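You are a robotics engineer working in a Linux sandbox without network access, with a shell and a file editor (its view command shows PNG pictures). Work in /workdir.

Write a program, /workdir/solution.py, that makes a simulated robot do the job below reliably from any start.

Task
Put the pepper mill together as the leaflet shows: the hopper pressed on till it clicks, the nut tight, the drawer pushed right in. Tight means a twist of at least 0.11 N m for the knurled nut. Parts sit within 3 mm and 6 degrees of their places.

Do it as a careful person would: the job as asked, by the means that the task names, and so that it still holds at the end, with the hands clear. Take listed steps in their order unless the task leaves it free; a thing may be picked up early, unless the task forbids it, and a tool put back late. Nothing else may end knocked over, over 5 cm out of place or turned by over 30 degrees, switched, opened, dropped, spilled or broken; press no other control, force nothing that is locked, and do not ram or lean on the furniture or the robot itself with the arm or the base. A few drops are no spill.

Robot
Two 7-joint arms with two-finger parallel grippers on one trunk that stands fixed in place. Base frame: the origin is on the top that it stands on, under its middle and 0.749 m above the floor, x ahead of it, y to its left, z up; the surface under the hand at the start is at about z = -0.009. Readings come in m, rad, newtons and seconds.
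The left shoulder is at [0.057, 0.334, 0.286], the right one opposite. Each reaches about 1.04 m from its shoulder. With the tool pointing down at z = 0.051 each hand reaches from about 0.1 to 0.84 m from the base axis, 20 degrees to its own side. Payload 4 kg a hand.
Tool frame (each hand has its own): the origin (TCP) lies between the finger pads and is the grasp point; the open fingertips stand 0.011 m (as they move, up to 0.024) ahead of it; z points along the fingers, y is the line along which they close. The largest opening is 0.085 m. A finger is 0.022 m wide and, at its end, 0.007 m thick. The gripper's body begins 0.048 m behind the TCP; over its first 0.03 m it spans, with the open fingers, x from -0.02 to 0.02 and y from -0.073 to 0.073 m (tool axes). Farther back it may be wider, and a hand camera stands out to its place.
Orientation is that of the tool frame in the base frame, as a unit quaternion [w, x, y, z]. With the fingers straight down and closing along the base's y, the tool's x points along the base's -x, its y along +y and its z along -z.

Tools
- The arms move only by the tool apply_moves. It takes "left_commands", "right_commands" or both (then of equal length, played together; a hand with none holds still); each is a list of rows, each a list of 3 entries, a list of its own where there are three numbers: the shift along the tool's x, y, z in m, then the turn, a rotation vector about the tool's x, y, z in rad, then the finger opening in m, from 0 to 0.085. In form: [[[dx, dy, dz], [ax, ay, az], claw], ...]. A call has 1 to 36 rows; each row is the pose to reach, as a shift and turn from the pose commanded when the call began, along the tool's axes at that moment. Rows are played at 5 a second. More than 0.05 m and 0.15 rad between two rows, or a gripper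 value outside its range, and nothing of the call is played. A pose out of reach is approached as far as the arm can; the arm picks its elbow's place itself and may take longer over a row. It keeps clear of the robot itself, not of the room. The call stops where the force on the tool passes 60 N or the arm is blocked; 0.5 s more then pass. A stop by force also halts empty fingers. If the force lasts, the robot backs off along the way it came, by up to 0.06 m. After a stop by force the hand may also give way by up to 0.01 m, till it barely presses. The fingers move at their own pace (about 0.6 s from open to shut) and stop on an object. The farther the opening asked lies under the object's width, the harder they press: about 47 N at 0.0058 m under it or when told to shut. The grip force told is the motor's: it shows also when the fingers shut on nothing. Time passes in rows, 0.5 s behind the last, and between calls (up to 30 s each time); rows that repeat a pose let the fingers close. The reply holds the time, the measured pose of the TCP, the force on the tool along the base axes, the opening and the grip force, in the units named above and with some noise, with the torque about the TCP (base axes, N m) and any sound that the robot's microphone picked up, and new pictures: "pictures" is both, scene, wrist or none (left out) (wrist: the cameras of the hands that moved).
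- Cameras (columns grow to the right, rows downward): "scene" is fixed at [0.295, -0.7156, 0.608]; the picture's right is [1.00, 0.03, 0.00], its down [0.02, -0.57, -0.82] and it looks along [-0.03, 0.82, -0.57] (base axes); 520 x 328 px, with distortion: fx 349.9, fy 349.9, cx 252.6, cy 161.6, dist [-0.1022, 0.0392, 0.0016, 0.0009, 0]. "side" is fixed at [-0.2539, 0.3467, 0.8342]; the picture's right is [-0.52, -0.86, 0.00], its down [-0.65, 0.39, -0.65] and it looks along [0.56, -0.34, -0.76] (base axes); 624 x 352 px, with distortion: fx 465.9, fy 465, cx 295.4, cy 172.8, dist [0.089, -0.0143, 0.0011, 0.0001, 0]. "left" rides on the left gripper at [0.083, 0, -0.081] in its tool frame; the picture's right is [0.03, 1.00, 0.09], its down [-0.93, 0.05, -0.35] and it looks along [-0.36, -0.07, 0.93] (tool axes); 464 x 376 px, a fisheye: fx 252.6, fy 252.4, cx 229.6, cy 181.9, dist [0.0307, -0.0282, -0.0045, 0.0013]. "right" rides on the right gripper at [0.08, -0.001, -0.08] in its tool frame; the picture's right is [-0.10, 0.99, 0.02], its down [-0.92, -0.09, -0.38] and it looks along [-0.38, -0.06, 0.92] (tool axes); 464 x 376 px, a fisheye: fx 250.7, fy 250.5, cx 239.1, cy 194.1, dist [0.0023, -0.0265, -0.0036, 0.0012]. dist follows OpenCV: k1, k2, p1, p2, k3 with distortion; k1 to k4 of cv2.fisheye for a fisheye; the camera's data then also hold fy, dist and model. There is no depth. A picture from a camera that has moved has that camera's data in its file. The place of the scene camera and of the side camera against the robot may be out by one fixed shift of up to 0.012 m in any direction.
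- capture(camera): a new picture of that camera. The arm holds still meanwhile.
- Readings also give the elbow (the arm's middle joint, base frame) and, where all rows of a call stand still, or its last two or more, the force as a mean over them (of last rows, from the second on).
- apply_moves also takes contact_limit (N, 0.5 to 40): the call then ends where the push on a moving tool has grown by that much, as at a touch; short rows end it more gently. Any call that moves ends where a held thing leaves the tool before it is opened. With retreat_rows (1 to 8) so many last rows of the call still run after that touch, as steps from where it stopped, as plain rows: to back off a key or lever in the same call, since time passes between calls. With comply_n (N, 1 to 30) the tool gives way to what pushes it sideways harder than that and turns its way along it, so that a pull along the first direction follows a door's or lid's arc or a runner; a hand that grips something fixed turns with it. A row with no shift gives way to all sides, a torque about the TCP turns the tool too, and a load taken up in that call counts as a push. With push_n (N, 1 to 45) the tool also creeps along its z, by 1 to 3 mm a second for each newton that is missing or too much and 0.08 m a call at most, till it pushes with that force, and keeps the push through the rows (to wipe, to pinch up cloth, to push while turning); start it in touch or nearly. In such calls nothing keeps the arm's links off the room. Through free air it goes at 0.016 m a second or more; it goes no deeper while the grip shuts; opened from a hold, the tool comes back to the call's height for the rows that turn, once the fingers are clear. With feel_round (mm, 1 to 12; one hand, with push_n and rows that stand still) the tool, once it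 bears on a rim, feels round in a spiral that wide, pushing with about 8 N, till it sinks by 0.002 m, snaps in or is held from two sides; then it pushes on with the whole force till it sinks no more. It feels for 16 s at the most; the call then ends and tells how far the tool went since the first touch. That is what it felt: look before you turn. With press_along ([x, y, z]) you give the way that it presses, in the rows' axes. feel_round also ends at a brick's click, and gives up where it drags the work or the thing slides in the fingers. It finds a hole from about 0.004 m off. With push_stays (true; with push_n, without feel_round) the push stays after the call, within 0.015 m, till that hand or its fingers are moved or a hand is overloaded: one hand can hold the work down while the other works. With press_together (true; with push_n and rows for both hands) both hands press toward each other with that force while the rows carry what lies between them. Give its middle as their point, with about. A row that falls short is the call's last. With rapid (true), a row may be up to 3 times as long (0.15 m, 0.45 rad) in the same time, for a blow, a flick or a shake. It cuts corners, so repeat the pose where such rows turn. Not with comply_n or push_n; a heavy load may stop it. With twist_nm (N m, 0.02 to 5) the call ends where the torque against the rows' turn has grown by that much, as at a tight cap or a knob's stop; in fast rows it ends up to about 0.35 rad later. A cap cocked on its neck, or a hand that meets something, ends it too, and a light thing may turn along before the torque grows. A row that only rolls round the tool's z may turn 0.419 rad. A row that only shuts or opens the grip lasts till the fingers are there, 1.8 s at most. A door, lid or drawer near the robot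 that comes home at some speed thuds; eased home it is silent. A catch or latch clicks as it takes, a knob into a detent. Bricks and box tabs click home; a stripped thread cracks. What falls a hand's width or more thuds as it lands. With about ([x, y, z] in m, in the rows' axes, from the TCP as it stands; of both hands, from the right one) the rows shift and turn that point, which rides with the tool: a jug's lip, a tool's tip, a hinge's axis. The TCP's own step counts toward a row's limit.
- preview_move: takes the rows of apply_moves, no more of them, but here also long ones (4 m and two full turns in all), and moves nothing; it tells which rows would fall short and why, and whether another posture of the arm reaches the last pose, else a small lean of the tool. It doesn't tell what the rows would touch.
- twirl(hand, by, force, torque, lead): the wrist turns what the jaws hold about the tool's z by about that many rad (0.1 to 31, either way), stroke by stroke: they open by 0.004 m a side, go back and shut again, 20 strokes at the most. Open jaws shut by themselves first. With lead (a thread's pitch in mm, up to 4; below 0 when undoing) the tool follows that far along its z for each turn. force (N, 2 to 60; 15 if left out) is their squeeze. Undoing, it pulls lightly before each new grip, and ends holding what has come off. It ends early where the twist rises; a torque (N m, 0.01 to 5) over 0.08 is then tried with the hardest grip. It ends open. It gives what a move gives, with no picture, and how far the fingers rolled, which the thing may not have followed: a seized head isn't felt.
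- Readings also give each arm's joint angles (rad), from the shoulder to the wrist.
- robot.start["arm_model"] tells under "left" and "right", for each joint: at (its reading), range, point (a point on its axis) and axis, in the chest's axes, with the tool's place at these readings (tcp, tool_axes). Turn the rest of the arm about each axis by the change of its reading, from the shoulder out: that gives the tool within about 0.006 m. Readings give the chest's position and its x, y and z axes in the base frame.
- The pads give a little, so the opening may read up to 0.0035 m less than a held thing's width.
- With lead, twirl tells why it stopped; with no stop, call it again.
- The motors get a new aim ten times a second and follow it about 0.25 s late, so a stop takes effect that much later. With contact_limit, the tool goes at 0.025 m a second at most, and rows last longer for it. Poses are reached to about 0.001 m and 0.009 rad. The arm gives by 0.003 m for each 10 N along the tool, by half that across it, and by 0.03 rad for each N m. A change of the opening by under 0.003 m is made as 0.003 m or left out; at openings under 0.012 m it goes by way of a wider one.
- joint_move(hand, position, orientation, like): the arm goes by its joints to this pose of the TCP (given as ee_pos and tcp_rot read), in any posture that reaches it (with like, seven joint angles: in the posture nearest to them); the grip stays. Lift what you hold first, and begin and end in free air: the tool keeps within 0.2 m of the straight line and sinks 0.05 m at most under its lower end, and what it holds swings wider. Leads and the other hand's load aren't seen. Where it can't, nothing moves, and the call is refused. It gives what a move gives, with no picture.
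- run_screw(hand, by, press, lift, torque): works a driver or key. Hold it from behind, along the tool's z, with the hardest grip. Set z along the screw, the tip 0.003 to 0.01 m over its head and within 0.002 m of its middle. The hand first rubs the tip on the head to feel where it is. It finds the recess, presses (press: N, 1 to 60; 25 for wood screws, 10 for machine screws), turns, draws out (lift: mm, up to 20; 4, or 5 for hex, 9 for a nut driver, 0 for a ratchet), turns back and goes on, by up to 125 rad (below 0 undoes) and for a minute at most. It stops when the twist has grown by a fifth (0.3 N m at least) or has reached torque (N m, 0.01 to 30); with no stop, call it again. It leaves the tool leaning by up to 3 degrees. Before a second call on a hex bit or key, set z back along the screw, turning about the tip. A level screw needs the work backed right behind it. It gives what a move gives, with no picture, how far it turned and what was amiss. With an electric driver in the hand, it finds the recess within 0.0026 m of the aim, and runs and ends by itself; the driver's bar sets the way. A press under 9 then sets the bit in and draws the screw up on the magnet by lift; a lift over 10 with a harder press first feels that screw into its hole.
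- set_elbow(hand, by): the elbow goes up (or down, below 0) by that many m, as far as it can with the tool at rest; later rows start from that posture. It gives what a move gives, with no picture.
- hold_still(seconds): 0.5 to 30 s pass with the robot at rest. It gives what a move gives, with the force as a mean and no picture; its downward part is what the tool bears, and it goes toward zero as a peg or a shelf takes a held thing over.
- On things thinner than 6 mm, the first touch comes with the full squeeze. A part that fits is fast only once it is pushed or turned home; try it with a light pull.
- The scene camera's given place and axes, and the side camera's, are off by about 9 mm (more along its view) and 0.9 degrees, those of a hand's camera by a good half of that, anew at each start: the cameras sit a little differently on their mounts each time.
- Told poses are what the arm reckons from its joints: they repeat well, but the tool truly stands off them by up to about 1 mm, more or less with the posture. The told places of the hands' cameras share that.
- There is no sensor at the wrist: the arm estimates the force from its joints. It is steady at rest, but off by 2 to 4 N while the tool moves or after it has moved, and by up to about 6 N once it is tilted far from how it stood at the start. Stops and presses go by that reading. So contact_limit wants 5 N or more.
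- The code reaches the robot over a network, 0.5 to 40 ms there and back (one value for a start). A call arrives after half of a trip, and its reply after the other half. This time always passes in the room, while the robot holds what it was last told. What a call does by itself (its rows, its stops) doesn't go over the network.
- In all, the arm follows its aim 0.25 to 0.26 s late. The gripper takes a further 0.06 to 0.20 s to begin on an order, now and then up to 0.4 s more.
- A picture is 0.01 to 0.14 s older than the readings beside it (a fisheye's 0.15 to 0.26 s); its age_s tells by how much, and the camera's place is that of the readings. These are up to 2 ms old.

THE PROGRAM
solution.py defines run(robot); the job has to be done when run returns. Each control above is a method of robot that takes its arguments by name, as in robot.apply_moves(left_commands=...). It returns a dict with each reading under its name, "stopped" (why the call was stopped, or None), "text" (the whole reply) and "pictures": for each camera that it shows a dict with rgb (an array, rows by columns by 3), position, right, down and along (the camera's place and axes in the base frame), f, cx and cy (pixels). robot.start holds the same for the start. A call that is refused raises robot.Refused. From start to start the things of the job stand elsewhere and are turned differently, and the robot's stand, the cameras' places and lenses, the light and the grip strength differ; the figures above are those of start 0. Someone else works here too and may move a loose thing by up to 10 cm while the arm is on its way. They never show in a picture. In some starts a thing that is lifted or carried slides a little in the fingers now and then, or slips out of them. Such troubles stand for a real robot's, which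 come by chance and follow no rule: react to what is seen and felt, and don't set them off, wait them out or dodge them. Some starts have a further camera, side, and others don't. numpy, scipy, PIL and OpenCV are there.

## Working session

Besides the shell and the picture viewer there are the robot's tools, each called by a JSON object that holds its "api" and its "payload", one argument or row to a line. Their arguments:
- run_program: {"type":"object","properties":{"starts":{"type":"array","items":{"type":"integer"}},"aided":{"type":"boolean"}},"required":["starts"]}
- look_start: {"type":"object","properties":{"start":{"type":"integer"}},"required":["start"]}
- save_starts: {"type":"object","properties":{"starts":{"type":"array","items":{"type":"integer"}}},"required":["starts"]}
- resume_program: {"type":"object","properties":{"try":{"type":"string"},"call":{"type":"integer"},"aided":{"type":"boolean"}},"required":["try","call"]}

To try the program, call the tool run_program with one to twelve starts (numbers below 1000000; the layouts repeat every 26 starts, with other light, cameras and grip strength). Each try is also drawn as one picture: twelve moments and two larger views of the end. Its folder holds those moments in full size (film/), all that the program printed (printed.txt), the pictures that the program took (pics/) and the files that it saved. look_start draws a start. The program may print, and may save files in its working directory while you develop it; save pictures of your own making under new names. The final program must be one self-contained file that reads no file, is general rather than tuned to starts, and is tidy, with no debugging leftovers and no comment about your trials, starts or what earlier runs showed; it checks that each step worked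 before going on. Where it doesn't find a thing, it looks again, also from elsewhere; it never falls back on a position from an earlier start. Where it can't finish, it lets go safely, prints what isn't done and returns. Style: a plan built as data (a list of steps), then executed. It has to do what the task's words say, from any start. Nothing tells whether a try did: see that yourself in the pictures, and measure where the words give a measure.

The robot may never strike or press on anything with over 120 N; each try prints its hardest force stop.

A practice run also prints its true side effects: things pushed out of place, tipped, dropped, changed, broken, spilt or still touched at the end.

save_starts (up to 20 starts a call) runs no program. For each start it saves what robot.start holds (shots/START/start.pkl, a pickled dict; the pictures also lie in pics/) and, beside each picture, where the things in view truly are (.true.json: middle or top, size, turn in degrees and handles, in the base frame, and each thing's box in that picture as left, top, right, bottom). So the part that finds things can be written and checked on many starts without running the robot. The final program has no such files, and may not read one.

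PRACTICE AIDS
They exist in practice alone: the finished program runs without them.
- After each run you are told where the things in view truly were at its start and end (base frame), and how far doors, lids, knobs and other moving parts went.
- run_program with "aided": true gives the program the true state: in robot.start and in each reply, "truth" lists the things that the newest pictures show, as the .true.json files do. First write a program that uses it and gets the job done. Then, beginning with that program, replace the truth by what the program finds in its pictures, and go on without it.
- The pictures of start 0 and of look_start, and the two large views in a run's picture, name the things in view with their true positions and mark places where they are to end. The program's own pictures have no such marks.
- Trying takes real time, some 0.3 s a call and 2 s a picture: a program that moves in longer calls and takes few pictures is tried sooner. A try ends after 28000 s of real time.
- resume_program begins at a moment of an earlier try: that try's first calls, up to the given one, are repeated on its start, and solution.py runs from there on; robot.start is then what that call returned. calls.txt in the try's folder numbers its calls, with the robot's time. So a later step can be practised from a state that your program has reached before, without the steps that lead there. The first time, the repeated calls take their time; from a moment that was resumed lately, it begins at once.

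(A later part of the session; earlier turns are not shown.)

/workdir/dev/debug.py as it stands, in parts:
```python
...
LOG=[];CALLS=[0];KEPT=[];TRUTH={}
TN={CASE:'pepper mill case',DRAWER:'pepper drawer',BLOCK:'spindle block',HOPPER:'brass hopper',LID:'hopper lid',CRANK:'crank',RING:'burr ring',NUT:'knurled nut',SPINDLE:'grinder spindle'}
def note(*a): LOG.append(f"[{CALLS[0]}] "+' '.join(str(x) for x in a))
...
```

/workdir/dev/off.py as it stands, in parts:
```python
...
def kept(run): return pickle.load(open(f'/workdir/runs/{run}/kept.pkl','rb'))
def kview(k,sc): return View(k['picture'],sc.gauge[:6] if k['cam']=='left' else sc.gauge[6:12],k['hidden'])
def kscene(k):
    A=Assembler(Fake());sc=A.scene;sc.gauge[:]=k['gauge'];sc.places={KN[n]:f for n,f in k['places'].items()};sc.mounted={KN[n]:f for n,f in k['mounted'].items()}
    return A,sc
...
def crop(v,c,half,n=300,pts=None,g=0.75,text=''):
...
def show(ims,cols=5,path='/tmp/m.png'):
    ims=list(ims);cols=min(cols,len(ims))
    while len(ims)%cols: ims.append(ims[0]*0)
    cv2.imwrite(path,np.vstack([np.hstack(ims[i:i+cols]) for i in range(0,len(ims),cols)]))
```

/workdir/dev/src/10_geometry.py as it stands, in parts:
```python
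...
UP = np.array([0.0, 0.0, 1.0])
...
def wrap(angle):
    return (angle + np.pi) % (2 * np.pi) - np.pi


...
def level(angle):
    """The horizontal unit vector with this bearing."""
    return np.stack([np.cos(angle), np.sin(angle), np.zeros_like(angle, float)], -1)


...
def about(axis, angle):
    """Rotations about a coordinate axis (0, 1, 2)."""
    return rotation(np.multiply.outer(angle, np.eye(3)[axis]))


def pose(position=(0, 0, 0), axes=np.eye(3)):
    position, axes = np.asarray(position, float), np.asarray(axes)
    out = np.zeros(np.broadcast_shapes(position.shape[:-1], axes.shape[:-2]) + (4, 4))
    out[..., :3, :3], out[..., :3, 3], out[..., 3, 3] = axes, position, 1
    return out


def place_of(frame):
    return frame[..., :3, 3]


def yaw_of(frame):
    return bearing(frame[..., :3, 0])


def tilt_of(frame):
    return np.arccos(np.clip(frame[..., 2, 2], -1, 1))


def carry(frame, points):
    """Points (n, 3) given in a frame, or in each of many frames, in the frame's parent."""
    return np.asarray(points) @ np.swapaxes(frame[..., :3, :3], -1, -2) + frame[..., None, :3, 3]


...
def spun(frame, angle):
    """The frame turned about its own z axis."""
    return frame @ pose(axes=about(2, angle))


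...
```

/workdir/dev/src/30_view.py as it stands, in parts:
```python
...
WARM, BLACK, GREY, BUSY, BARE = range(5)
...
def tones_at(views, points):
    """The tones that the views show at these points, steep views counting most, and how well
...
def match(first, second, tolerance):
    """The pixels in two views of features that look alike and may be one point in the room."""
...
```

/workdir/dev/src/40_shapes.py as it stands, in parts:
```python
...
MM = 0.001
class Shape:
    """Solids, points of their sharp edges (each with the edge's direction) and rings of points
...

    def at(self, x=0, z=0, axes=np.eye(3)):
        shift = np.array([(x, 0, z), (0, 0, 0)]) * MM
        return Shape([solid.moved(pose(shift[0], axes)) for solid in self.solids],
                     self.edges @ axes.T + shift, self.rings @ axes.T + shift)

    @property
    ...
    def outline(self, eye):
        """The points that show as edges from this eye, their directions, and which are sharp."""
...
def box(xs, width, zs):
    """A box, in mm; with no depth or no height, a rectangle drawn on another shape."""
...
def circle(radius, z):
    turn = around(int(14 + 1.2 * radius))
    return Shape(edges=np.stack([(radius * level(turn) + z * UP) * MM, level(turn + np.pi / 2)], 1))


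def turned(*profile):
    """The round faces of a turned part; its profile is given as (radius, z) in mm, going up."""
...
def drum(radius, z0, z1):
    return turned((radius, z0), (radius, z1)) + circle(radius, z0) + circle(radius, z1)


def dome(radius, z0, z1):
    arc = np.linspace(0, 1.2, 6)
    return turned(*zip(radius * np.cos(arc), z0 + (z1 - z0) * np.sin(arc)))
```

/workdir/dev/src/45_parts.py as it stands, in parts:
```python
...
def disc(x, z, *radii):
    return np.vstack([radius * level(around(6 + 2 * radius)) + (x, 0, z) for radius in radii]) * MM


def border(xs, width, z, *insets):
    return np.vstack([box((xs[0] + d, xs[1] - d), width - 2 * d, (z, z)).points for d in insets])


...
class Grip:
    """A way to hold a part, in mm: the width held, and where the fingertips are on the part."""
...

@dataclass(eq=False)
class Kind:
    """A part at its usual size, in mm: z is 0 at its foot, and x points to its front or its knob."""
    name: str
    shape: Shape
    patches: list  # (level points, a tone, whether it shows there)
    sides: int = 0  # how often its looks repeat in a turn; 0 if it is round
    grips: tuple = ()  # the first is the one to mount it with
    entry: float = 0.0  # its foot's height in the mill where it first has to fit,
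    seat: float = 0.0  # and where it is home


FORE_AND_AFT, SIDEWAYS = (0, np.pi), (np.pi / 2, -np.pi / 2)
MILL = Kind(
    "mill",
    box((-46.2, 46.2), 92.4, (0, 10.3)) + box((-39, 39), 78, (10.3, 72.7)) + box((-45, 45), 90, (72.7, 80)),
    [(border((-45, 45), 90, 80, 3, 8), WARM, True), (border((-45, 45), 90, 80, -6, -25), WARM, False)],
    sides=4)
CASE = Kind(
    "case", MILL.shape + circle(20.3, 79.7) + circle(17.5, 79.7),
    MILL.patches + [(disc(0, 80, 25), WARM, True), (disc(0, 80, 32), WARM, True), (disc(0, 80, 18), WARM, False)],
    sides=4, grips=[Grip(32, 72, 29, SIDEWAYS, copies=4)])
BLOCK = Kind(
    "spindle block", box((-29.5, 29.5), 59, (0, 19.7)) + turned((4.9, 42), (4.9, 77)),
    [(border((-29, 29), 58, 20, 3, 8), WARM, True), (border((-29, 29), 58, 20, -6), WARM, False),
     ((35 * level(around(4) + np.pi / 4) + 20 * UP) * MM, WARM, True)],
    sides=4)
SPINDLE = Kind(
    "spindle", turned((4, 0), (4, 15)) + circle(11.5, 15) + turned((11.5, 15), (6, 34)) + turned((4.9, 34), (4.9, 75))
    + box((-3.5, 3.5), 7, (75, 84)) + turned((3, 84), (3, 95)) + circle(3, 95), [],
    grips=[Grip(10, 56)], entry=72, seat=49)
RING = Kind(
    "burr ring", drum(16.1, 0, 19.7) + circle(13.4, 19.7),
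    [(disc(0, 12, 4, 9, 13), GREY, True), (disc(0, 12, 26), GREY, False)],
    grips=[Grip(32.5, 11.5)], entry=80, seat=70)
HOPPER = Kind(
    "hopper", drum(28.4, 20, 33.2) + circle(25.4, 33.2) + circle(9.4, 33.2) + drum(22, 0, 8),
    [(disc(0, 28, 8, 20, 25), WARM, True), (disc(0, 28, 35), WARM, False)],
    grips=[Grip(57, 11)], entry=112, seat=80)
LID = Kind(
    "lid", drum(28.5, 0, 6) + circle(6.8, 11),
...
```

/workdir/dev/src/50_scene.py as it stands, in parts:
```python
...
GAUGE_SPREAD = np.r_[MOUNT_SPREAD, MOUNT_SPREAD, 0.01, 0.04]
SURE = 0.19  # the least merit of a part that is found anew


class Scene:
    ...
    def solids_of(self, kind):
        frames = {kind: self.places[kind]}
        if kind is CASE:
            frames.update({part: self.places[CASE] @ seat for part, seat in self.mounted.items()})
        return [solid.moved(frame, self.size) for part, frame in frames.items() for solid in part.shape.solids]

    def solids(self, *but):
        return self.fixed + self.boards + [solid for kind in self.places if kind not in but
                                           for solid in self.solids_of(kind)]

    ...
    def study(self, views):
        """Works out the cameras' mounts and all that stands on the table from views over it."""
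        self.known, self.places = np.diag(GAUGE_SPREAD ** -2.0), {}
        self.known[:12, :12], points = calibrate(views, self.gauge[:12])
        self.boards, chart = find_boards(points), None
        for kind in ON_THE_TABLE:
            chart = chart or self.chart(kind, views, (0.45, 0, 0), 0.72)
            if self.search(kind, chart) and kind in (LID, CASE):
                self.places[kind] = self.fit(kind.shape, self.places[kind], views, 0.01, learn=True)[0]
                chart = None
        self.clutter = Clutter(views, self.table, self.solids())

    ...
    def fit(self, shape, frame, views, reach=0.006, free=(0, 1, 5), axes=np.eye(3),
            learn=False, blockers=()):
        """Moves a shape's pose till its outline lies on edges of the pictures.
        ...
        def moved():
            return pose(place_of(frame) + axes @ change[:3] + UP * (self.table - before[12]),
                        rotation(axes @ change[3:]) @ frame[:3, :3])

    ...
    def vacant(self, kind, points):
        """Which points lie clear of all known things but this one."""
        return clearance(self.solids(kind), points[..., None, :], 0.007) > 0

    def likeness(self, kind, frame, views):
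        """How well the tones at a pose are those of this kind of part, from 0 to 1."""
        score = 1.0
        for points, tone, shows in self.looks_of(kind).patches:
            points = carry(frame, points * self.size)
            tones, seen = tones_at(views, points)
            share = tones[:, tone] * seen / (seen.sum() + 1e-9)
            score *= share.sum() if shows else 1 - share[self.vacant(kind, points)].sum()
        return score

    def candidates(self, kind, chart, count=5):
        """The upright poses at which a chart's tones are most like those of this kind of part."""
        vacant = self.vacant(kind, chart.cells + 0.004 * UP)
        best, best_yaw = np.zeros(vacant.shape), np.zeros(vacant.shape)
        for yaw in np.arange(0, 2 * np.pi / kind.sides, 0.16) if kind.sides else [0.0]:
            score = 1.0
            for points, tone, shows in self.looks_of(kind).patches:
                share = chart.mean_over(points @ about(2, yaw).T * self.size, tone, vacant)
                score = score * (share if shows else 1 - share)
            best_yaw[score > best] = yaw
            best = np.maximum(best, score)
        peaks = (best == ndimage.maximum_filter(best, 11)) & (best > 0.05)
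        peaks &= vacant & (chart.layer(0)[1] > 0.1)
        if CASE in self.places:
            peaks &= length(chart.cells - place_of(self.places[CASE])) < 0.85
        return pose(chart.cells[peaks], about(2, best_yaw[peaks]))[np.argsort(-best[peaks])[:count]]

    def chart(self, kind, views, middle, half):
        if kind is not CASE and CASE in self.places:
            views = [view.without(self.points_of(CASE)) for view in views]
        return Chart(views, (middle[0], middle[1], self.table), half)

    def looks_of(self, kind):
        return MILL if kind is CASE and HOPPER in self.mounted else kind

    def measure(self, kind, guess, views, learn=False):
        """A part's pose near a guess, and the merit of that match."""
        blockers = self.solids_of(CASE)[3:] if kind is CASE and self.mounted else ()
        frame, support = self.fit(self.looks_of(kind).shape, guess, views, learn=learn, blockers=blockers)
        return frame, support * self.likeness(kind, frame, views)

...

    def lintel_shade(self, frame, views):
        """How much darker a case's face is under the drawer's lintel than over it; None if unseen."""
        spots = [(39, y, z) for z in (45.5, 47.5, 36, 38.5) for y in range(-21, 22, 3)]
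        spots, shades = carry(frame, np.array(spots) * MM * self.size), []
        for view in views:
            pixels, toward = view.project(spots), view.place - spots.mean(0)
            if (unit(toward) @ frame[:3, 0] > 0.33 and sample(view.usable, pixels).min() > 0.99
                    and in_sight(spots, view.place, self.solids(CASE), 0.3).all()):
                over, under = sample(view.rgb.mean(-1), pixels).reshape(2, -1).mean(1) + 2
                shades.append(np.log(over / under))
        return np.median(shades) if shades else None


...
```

View /tmp/m.png

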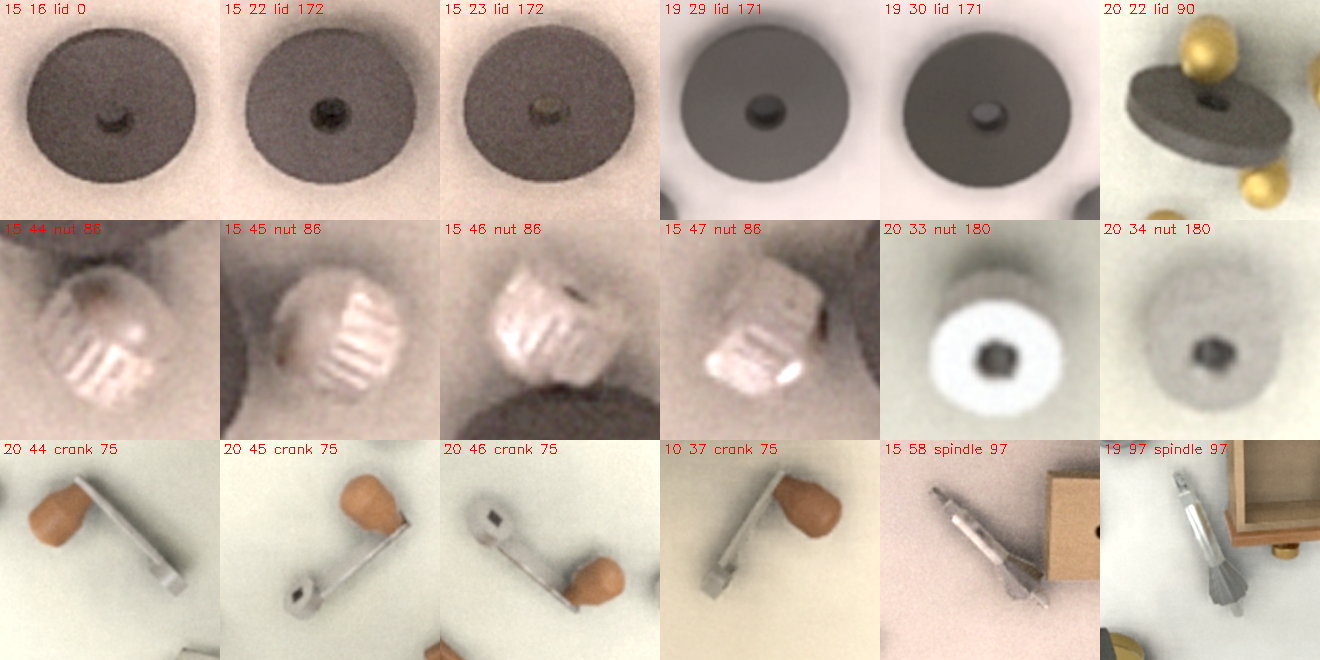

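```bash
cd /workdir && python - <<'E'
p='dev/src/40_shapes.py';s=open(p).read()
s=s.replace('''    def at(self, x=0, z=0, axes=np.eye(3)):
        shift = np.array([(x, 0, z), (0, 0, 0)]) * MM
        return Shape([solid.moved(pose(shift[0], axes)) for solid in self.solids],
                     self.edges @ axes.T + shift, self.rings @ axes.T + shift)
''','''    def moved(self, frame):
        axes, shift = frame[:3, :3], np.array([place_of(frame), np.zeros(3)])
        return Shape([solid.moved(frame) for solid in self.solids],
                     self.edges @ axes.T + shift, self.rings @ axes.T + shift)

    def at(self, x=0, z=0, axes=np.eye(3)):
        return self.moved(pose((x * MM, 0, z * MM), axes))
''')
s+='''

def knurl(radius, z0, z1):
    return Shape(edges=[((radius * level(turn) + z * UP) * MM, UP)
                        for turn in around(14) for z in np.linspace(z0, z1, 4)])
'''
open(p,'w').write(s)

p='dev/src/45_parts.py';s=open(p).read()
i=s.index('@dataclass(eq=False)')
s=s[:i]+'''@dataclass(eq=False)
class Kind:
    """A part at its usual size, in mm: z is 0 at its foot, and x points to its front or its knob."""
    name: str
    shape: Shape
    patches: list  # (level points, a tone, whether it shows there)
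    sides: int = 0  # how often its patches repeat in a turn; 0 if they are round
    guesses: int = 1  # how many turns of it only its edges tell apart
    grips: tuple = ()  # the first is the one to mount it with
    entry: float = 0.0  # its foot's height in the mill where it first has to fit,
    seat: float = 0.0  # where it is home,
    leeway: float = 2.8  # and how far above that it cannot have got stuck

    def __post_init__(self):
        self.part, self.within, self.forms = self, pose(), [self]

    def may_lie(self, tilt, waist, width, spin=0, slope=0, grip_z=None, marks=Shape(), **changes):
        """Adds the form that the part takes when it has fallen over by `tilt` degrees.

        That form's x points to the part's top, and its origin lies under the waist (x, z), which
        is where the fingers take it, across `width`.
        """
        axes = Rotation.from_euler("zyx", (spin, tilt, slope), degrees=True).as_matrix()
        points, middle = self.shape.points @ axes.T, axes @ (waist[0], 0, waist[1]) * MM
        within = pose(-np.r_[middle[:2], points[:, 2].min()], axes)
        points = points + place_of(within)
        centre, rays = (points.min(0) + points.max(0)) / 2, level(around(48))
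        sides = spatial.ConvexHull((points - centre)[:, :2]).equations
        rim = rays / (rays[:, :2] @ sides[:, :2].T / -sides[:, 2]).max(1)[:, None]
        tone, grip_z = self.patches[0][1], grip_z or max(1, (middle[2] + within[2, 3]) / MM - 13)
        patches = [(centre + np.vstack([0.4 * rim, 0.8 * rim]), tone, True),
                   (centre + rim + 0.013 * rays, tone, False)]
        patches += [(centre + 0.5 * rim, other, False) for _, other, _ in self.patches if other != tone]
        form = Kind(self.name, (self.shape + marks).moved(within),
                    grips=[Grip(width, grip_z, 0, FORE_AND_AFT)], **{"patches": patches, **changes})
        form.part, form.within = self, within
        if tilt == 180 and not form.sides:
            form.grips[0].headings = Grip.headings
        self.forms.append(form)


FORE_AND_AFT, SIDEWAYS = (0, np.pi), (np.pi / 2, -np.pi / 2)
MILL = Kind(
    "mill",
    box((-46.2, 46.2), 92.4, (0, 10.3)) + box((-39, 39), 78, (10.3, 72.7))
    + box((-45, 45), 90, (72.7, 80)),
    [(border((-45, 45), 90, 80, 3, 8), WARM, True),
     (border((-45, 45), 90, 80, -6, -25), WARM, False)],
    sides=4)
CASE = Kind(
    "case", MILL.shape + circle(20.3, 79.7) + circle(17.5, 79.7),
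    MILL.patches + [(disc(0, 80, 25), WARM, True), (disc(0, 80, 32), WARM, True),
                    (disc(0, 80, 18), WARM, False)],
    sides=4, grips=[Grip(32, 72, 29, SIDEWAYS, copies=4)])
BLOCK = Kind(
    "spindle block", box((-29.5, 29.5), 59, (0, 19.7)) + turned((4.9, 42), (4.9, 77)),
    [(border((-29, 29), 58, 20, 3, 8), WARM, True), (border((-29, 29), 58, 20, -6), WARM, False),
     ((35 * level(around(4) + np.pi / 4) + 20 * UP) * MM, WARM, True)],
    sides=4)
SPINDLE = Kind(
    "spindle",
    drum(3.6, 0, 14) + turned((11.5, 15), (11.5, 18), (5.5, 37)) + drum(4.9, 37, 75)
    + box((-3.5, 3.5), 7, (75, 84)) + drum(3, 84, 95),
    [(disc(0, 20, 8), BUSY, True), (disc(0, 20, 8), WARM, False)],
    grips=[Grip(10, 56)], entry=72, seat=49, leeway=7)
RING = Kind(
    "burr ring", drum(16.1, 0, 19.7) + circle(13.4, 19.7) + circle(13.4, 0),
    [(disc(0, 12, 4, 9, 13), GREY, True), (disc(0, 12, 26), GREY, False)],
    grips=[Grip(32.5, 11.5)], entry=80, seat=70, leeway=4)
HOPPER = Kind(
    "hopper", drum(28.4, 20, 33.2) + circle(25.4, 33.2) + circle(9.4, 33.2) + drum(22, 0, 8),
    [(disc(0, 28, 8, 20, 25), WARM, True), (disc(0, 28, 35), WARM, False)],
    grips=[Grip(56.5, 11)], entry=112, seat=80, leeway=4)
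LID = Kind(
    "lid", drum(28.5, 0, 6) + circle(6.8, 11) + circle(6.8, 0),
    [(disc(0, 6, 12, 19, 25), BLACK, True), (disc(0, 6, 34), BLACK, False)],
    grips=[Grip(57, 1)], entry=134, seat=113, leeway=6)
CRANK = Kind(
    "crank", drum(10.3, 0, 8.3) + box((-3.8, 3.8), 7.6, (8.3, 8.3)) + box((10, 49), 10.6, (0, 3.7))
    + (turned((8.7, 8), (11.2, 23.5)) + dome(11.2, 23.5, 33.5)).at(56.6),
    [(disc(56.6, 20, 3, 7), WARM, True), (disc(56.6, 20, 18), WARM, False),
     (disc(0, 6, 4, 10), BUSY, True), (border((14, 40), 10, 6, 0), BUSY, True),
     (border((-20, 80), 40, 6, 0), BUSY, False)],
    sides=1, grips=[Grip(20.5, 1, 0, FORE_AND_AFT), Grip(22, 13, 56.6)],
    entry=144, seat=124, leeway=3.3)
NUT = Kind(
    "nut", drum(10.9, 0, 11.7) + dome(10.4, 11.7, 18) + circle(3.3, 0),
    [(disc(0, 12, 3, 6, 10), BUSY, True), (disc(0, 12, 3, 7), WARM, False),
     (disc(0, 12, 3, 7), BLACK, False), (disc(0, 6, 25), BUSY, False)],
    grips=[Grip(21.5, 2.5)], entry=144, seat=139)
DRAWER_FRONT = box((33.7, 39), 62.2, (0, 35.7)) + drum(7.4, 48.3, 54.3).at(0, 18.3, about(1, np.pi / 2))
DRAWER = Kind(
    "drawer", box((-35, 33.7), 56.8, (0, 31)) + box((-31, 29.7), 48.8, (31, 31)) + DRAWER_FRONT,
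    [(border((-35, 39), 57, 28, 3, 10, 18, 25), WARM, True), (disc(50, 20, 3), WARM, True),
     (border((-35, 41), 57, 28, -6), WARM, False)],
    sides=1, guesses=2, grips=[Grip(62.5, 12, 34, FORE_AND_AFT), Grip(57, 12, 0, FORE_AND_AFT),
                               Grip(4, 18, -33, SIDEWAYS)], seat=10)
ON_THE_TABLE = (LID, CASE, DRAWER, BLOCK, HOPPER, CRANK, RING, NUT)

SPINDLE.may_lie(97, (0, 58), 10, sides=1, guesses=2)
RING.may_lie(90, (0, 10), 32.5, guesses=7)
HOPPER.may_lie(71, (0, 26), 56.5, guesses=12)
HOPPER.may_lie(180, (0, 26), 56.5)
LID.may_lie(171.5, (0, 3), 57, guesses=6)
NUT.may_lie(86, (0, 7), 21.5, marks=knurl(10.9, 2, 10), guesses=12)
NUT.may_lie(180, (0, 6), 21.5)
DRAWER.may_lie(90, (36, 18), 62.5, spin=180, sides=2, guesses=2)
DRAWER.may_lie(176, (0, 16), 57, spin=180, sides=2, guesses=2)
for way in (1, -1):
    DRAWER.may_lie(90, (2, 16), 74, spin=90 * way, grip_z=41, sides=2, guesses=2)
    CRANK.may_lie(75, (56.6, 23.5), 22, spin=90 * way, slope=-4 * way, sides=1, patches=[
        (disc(-2, 11, 3, 7), WARM, True), (disc(-2, 11, 22), WARM, False),
        (np.linspace((-21, -15 * way, 8), (-21, -62 * way, 8), 16) * MM, BUSY, True),
        (np.linspace((-3, -22 * way, 8), (-3, -62 * way, 8), 16) * MM, BUSY, False)])
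'''
open(p,'w').write(s)

p='dev/src/50_scene.py';s=open(p).read()
s=s.replace('''        return self.fixed + self.boards + [solid for kind in self.places if kind not in but
                                           for solid in self.solids_of(kind)]''','''        kinds = [kind for kind in self.places if kind.part not in [each.part for each in but]]
        return self.fixed + self.boards + [solid for kind in kinds for solid in self.solids_of(kind)]''')
a=s.index('    def likeness(');b=s.index('    def candidates(')
s=s[:a]+'''    def likeness(self, kind, frame, views, strict=True):
        """How well the tones at a pose are those of this kind of part, from 0 to 1.

        Unless `strict`, the tones that should not show there are not asked for.
        """
        score = 1.0
        for points, tone, shows in self.looks_of(kind).patches:
            points = carry(frame, points * self.size)
            tones, seen = tones_at(views, points)
            share = tones[:, tone] * seen / (seen.sum() + 1e-9)
            score *= share.sum() if shows else 1 - strict * share[self.vacant(kind, points)].sum()
        return score

'''+s[b:]
a=s.index('    def measure(');b=s.index('    def lintel_shade(')
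s=s[:a]+'''    def measure(self, kind, guess, views, learn=False, strict=False):
        """A part's pose near a guess, and the merit of that match."""
        blockers = self.solids_of(CASE)[3:] if kind is CASE and self.mounted else ()
        shape = self.looks_of(kind).shape
        frame, support = self.fit(shape, guess, views, learn=learn, blockers=blockers)
        return frame, support * self.likeness(kind, frame, views, strict)

    def search(self, forms, chart, least=SURE, count=5):
        """Looks all over a chart for a part in any of these forms; notes and returns the best."""
        found = []
        for form in forms:
            for guess in self.candidates(form, chart, count):
                views = sorted(chart.views, key=lambda view: -tones_at([view], place_of(guess))[1])
                found += [(form, *self.measure(form, spun(guess, turn), views[:4], strict=True))
                          for turn in around(form.guesses)]
        form, frame, merit = max(found, key=lambda entry: entry[2], default=(None, None, 0))
        note("search", forms[0].name, [sorted((round(m, 2) for f, _, m in found if f is g), reverse=True)[:3 if len(forms) == 1 else 1] for g in forms])  # DEBUG
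        if merit < least:
            return None
        if form.sides == 4 and form in self.places:
            turn = yaw_of(self.places[form]) - yaw_of(frame)
            frame = spun(frame, turn - wrap(4 * turn) / 4)
        self.forget(form)
        self.places[form] = frame
        return form

    def forget(self, kind):
        for form in kind.part.forms:
            self.places.pop(form, None)

    def track(self, kind, views):
        """Brings a part's pose up to date, also if it has been moved; tells whether it is seen."""
        frame, merit = self.measure(kind, self.places[kind], views)
        note("track", kind.name, len(views), round(merit, 2), (frame - self.places[kind])[:2, 3] * 1000)  # DEBUG
        if merit < SURE and self.search([kind], self.chart(kind, views, place_of(frame), 0.17)):
            return True
        if merit < FAINT.get(kind.part, 0.12):
            return False
        self.places[kind] = frame
        return True

'''+s[b:]
s=s.replace("def candidates(self, kind, chart, count=5):","def candidates(self, kind, chart, count):")
s=s.replace("if self.search(kind, chart) and kind in","if self.search([kind], chart) and kind in")
s=s.replace("SURE = 0.19  # the least merit of a part that is found anew\n","SURE = 0.19  # the least merit of a part that is found anew\nFAINT = {NUT: 0.04, CRANK: 0.04, SPINDLE: 0.04}  # bright steel hardly shows from close by\n")
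open(p,'w').write(s)
E
cat > dev/t8.py <<'E'
exec(open('/workdir/dev/off.py').read())
CASES=[('024_start6',RING,35,37,40),('027_start22',HOPPER,27,29,33),('027_start24',HOPPER,18,20,24),('027_start11',HOPPER,27,29,33),('027_start8',SPINDLE,30,32,36),('028_start15',SPINDLE,56,58,62),('028_start19',SPINDLE,95,97,101),('028_start20',SPINDLE,53,55,59),
('027_start8',DRAWER,18,20,24),('027_start11',DRAWER,18,20,24),('027_start22',DRAWER,18,20,24),('027_start16',DRAWER,18,20,24),('028_start15',LID,20,22,26),('028_start19',LID,27,29,33),('028_start15',NUT,42,44,48),('028_start20',NUT,31,33,37),('028_start20',CRANK,42,44,48),('028_start10',CRANK,35,37,41)]
ims=[]
for run,kind,a,b,c in CASES:
    if len(sys.argv)>1 and kind.name not in sys.argv: continue
    K=kept(run);A,sc=kscene(K[b]);t=K[c-1]['truth'][TN[kind]];sc.forget(kind);LOG.clear();t0=time.time()
    far=[kview(k,sc) for k in K[a:b]];near=[kview(k,sc) for k in K[b:c]];out=[]
    for V,half,kw in ((far,0.33,{}),(near,0.05,dict(least=0.03,count=1))):
        f=sc.search(kind.forms,sc.chart(kind,V,t['centre'],half),**kw)
        if f:
            P=kind.shape.points;F=sc.places[f];cc=carry(F,carry(f.within,[(P.min(0)+P.max(0))/2])*sc.size)[0]
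            out+=[LOG[-1].split(kind.name)[1],round(np.degrees(tilt_of(f.within))),((cc-t['centre'])*1000).round(),round(np.degrees(yaw_of(F)))]
        else: out+=[LOG[-1].split(kind.name)[1],None]
    print(run[9:],kind.name,t['tilt'],*out,round(time.time()-t0))
    if f: ims.append(crop(near[0],t['centre'],max(t['size'])*0.75,220,[(outline(near[0],sc,f.shape,F),(0,255,0))],text=run[9:]))
show(ims,6)
E
python dev/t8.py
```

```text
6 burr ring 90  [[0.23], [0.4]] 90 [1. 1. 0.] -34  [[0.09], [0.29]] 90 [1. 1. 0.] 148 2
22 hopper 71  [[0.18], [0.19], [0.18]] 71 [ 5. -4.  1.] 57  [[0.12], [0.09], [0.12]] 180 [-1. -0. -9.] 3 4
24 hopper 71  [[0.09], [0.15], [0.11]] None  [[0.11], [0.09], [0.12]] 180 [ 3. -2. -8.] 0 4
11 hopper 0  [[0.5], [0.24], [0.36]] 0 [ 2. -1.  3.] -1  [[0.47], [0.13], [0.14]] 0 [ 0. -0.  3.] 0 4
8 spindle 97  [[0.18], [0.27]] 97 [-169. -281.    1.] -111  [[0.05], [0.06]] 97 [-11. -28.   1.] -103 2
15 spindle 97  [[0.17], [0.13]] None  [[0.09], [0.11]] 97 [-16. -12.   0.] -131 2
19 spindle 97  [[0.18], [0.27]] 97 [301.  24.   0.] -170  [[0.05], [0.08]] 97 [  8. -11.   0.] 111 2
20 spindle 97  [[0.11], [0.26]] 97 [-147. -291.    0.] -114  [[0.05], [0.09]] 97 [-13. -13.   0.] -132 2
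8 drawer 90  [[0.07], [0.52], [0.08], [0.17], [0.15]] 90 [0. 1. 1.] -180  [[0.03], [0.42], [0.06], [0.11], [0.13]] 90 [0. 0. 1.] -180 6
11 drawer 90  [[0.1], [0.3], [0.07], [0.3], [0.49]] 90 [ 1. -1.  3.] 158  [[0.06], [0.11], [0.07], [0.13], [0.25]] 90 [ 0. -1.  3.] 157 6
22 drawer 90  [[0.07], [0.47], [0.18], [0.14], [0.15]] 90 [ 1. -1.  1.] 0  [[0.04], [0.41], [0.09], [0.1], [0.11]] 90 [ 1. -0.  1.] 0 6
16 drawer 0  [[0.4], [0.15], [0.3], [0.11], [0.13]] 0 [ 0.  0. -1.] 168  [[0.41], [0.07], [0.29], [0.06], [0.06]] 0 [ 0. -0. -1.] 168 6
15 lid 172  [[0.7], [0.72]] 172 [ 1. -1. -1.] 61  [[0.27], [0.39]] 172 [ 0. -0. -1.] 119 2
19 lid 171  [[0.71], [0.65]] 0 [-2.  1. -2.] 3  [[0.32], [0.38]] 172 [-2.  1. -1.] 119 2
15 nut 86  [[0.12], [0.21], [0.1]] 86 [299. 143.   1.] -176  [[0.11], [0.19], [0.15]] 86 [0. 0. 1.] 56 5
20 nut 180  [[0.18], [0.23], [0.3]] 180 [-1. -0. -0.] 0  [[0.08], [0.07], [0.12]] 180 [ 1. -1. -0.] 4 5
20 crank 75  [[0.11], [0.18], [0.23]] 75 [ 3. -3.  0.] -55  [[0.04], [0.05], [0.29]] 75 [ 1. -1.  0.] -44 4
10 crank 75  [[0.14], [0.19], [0.1]] 75 [ 2. -1.  2.] -28  [[0.06], [0.18], [0.06]] 75 [ 2. -1.  2.] -33 4
```

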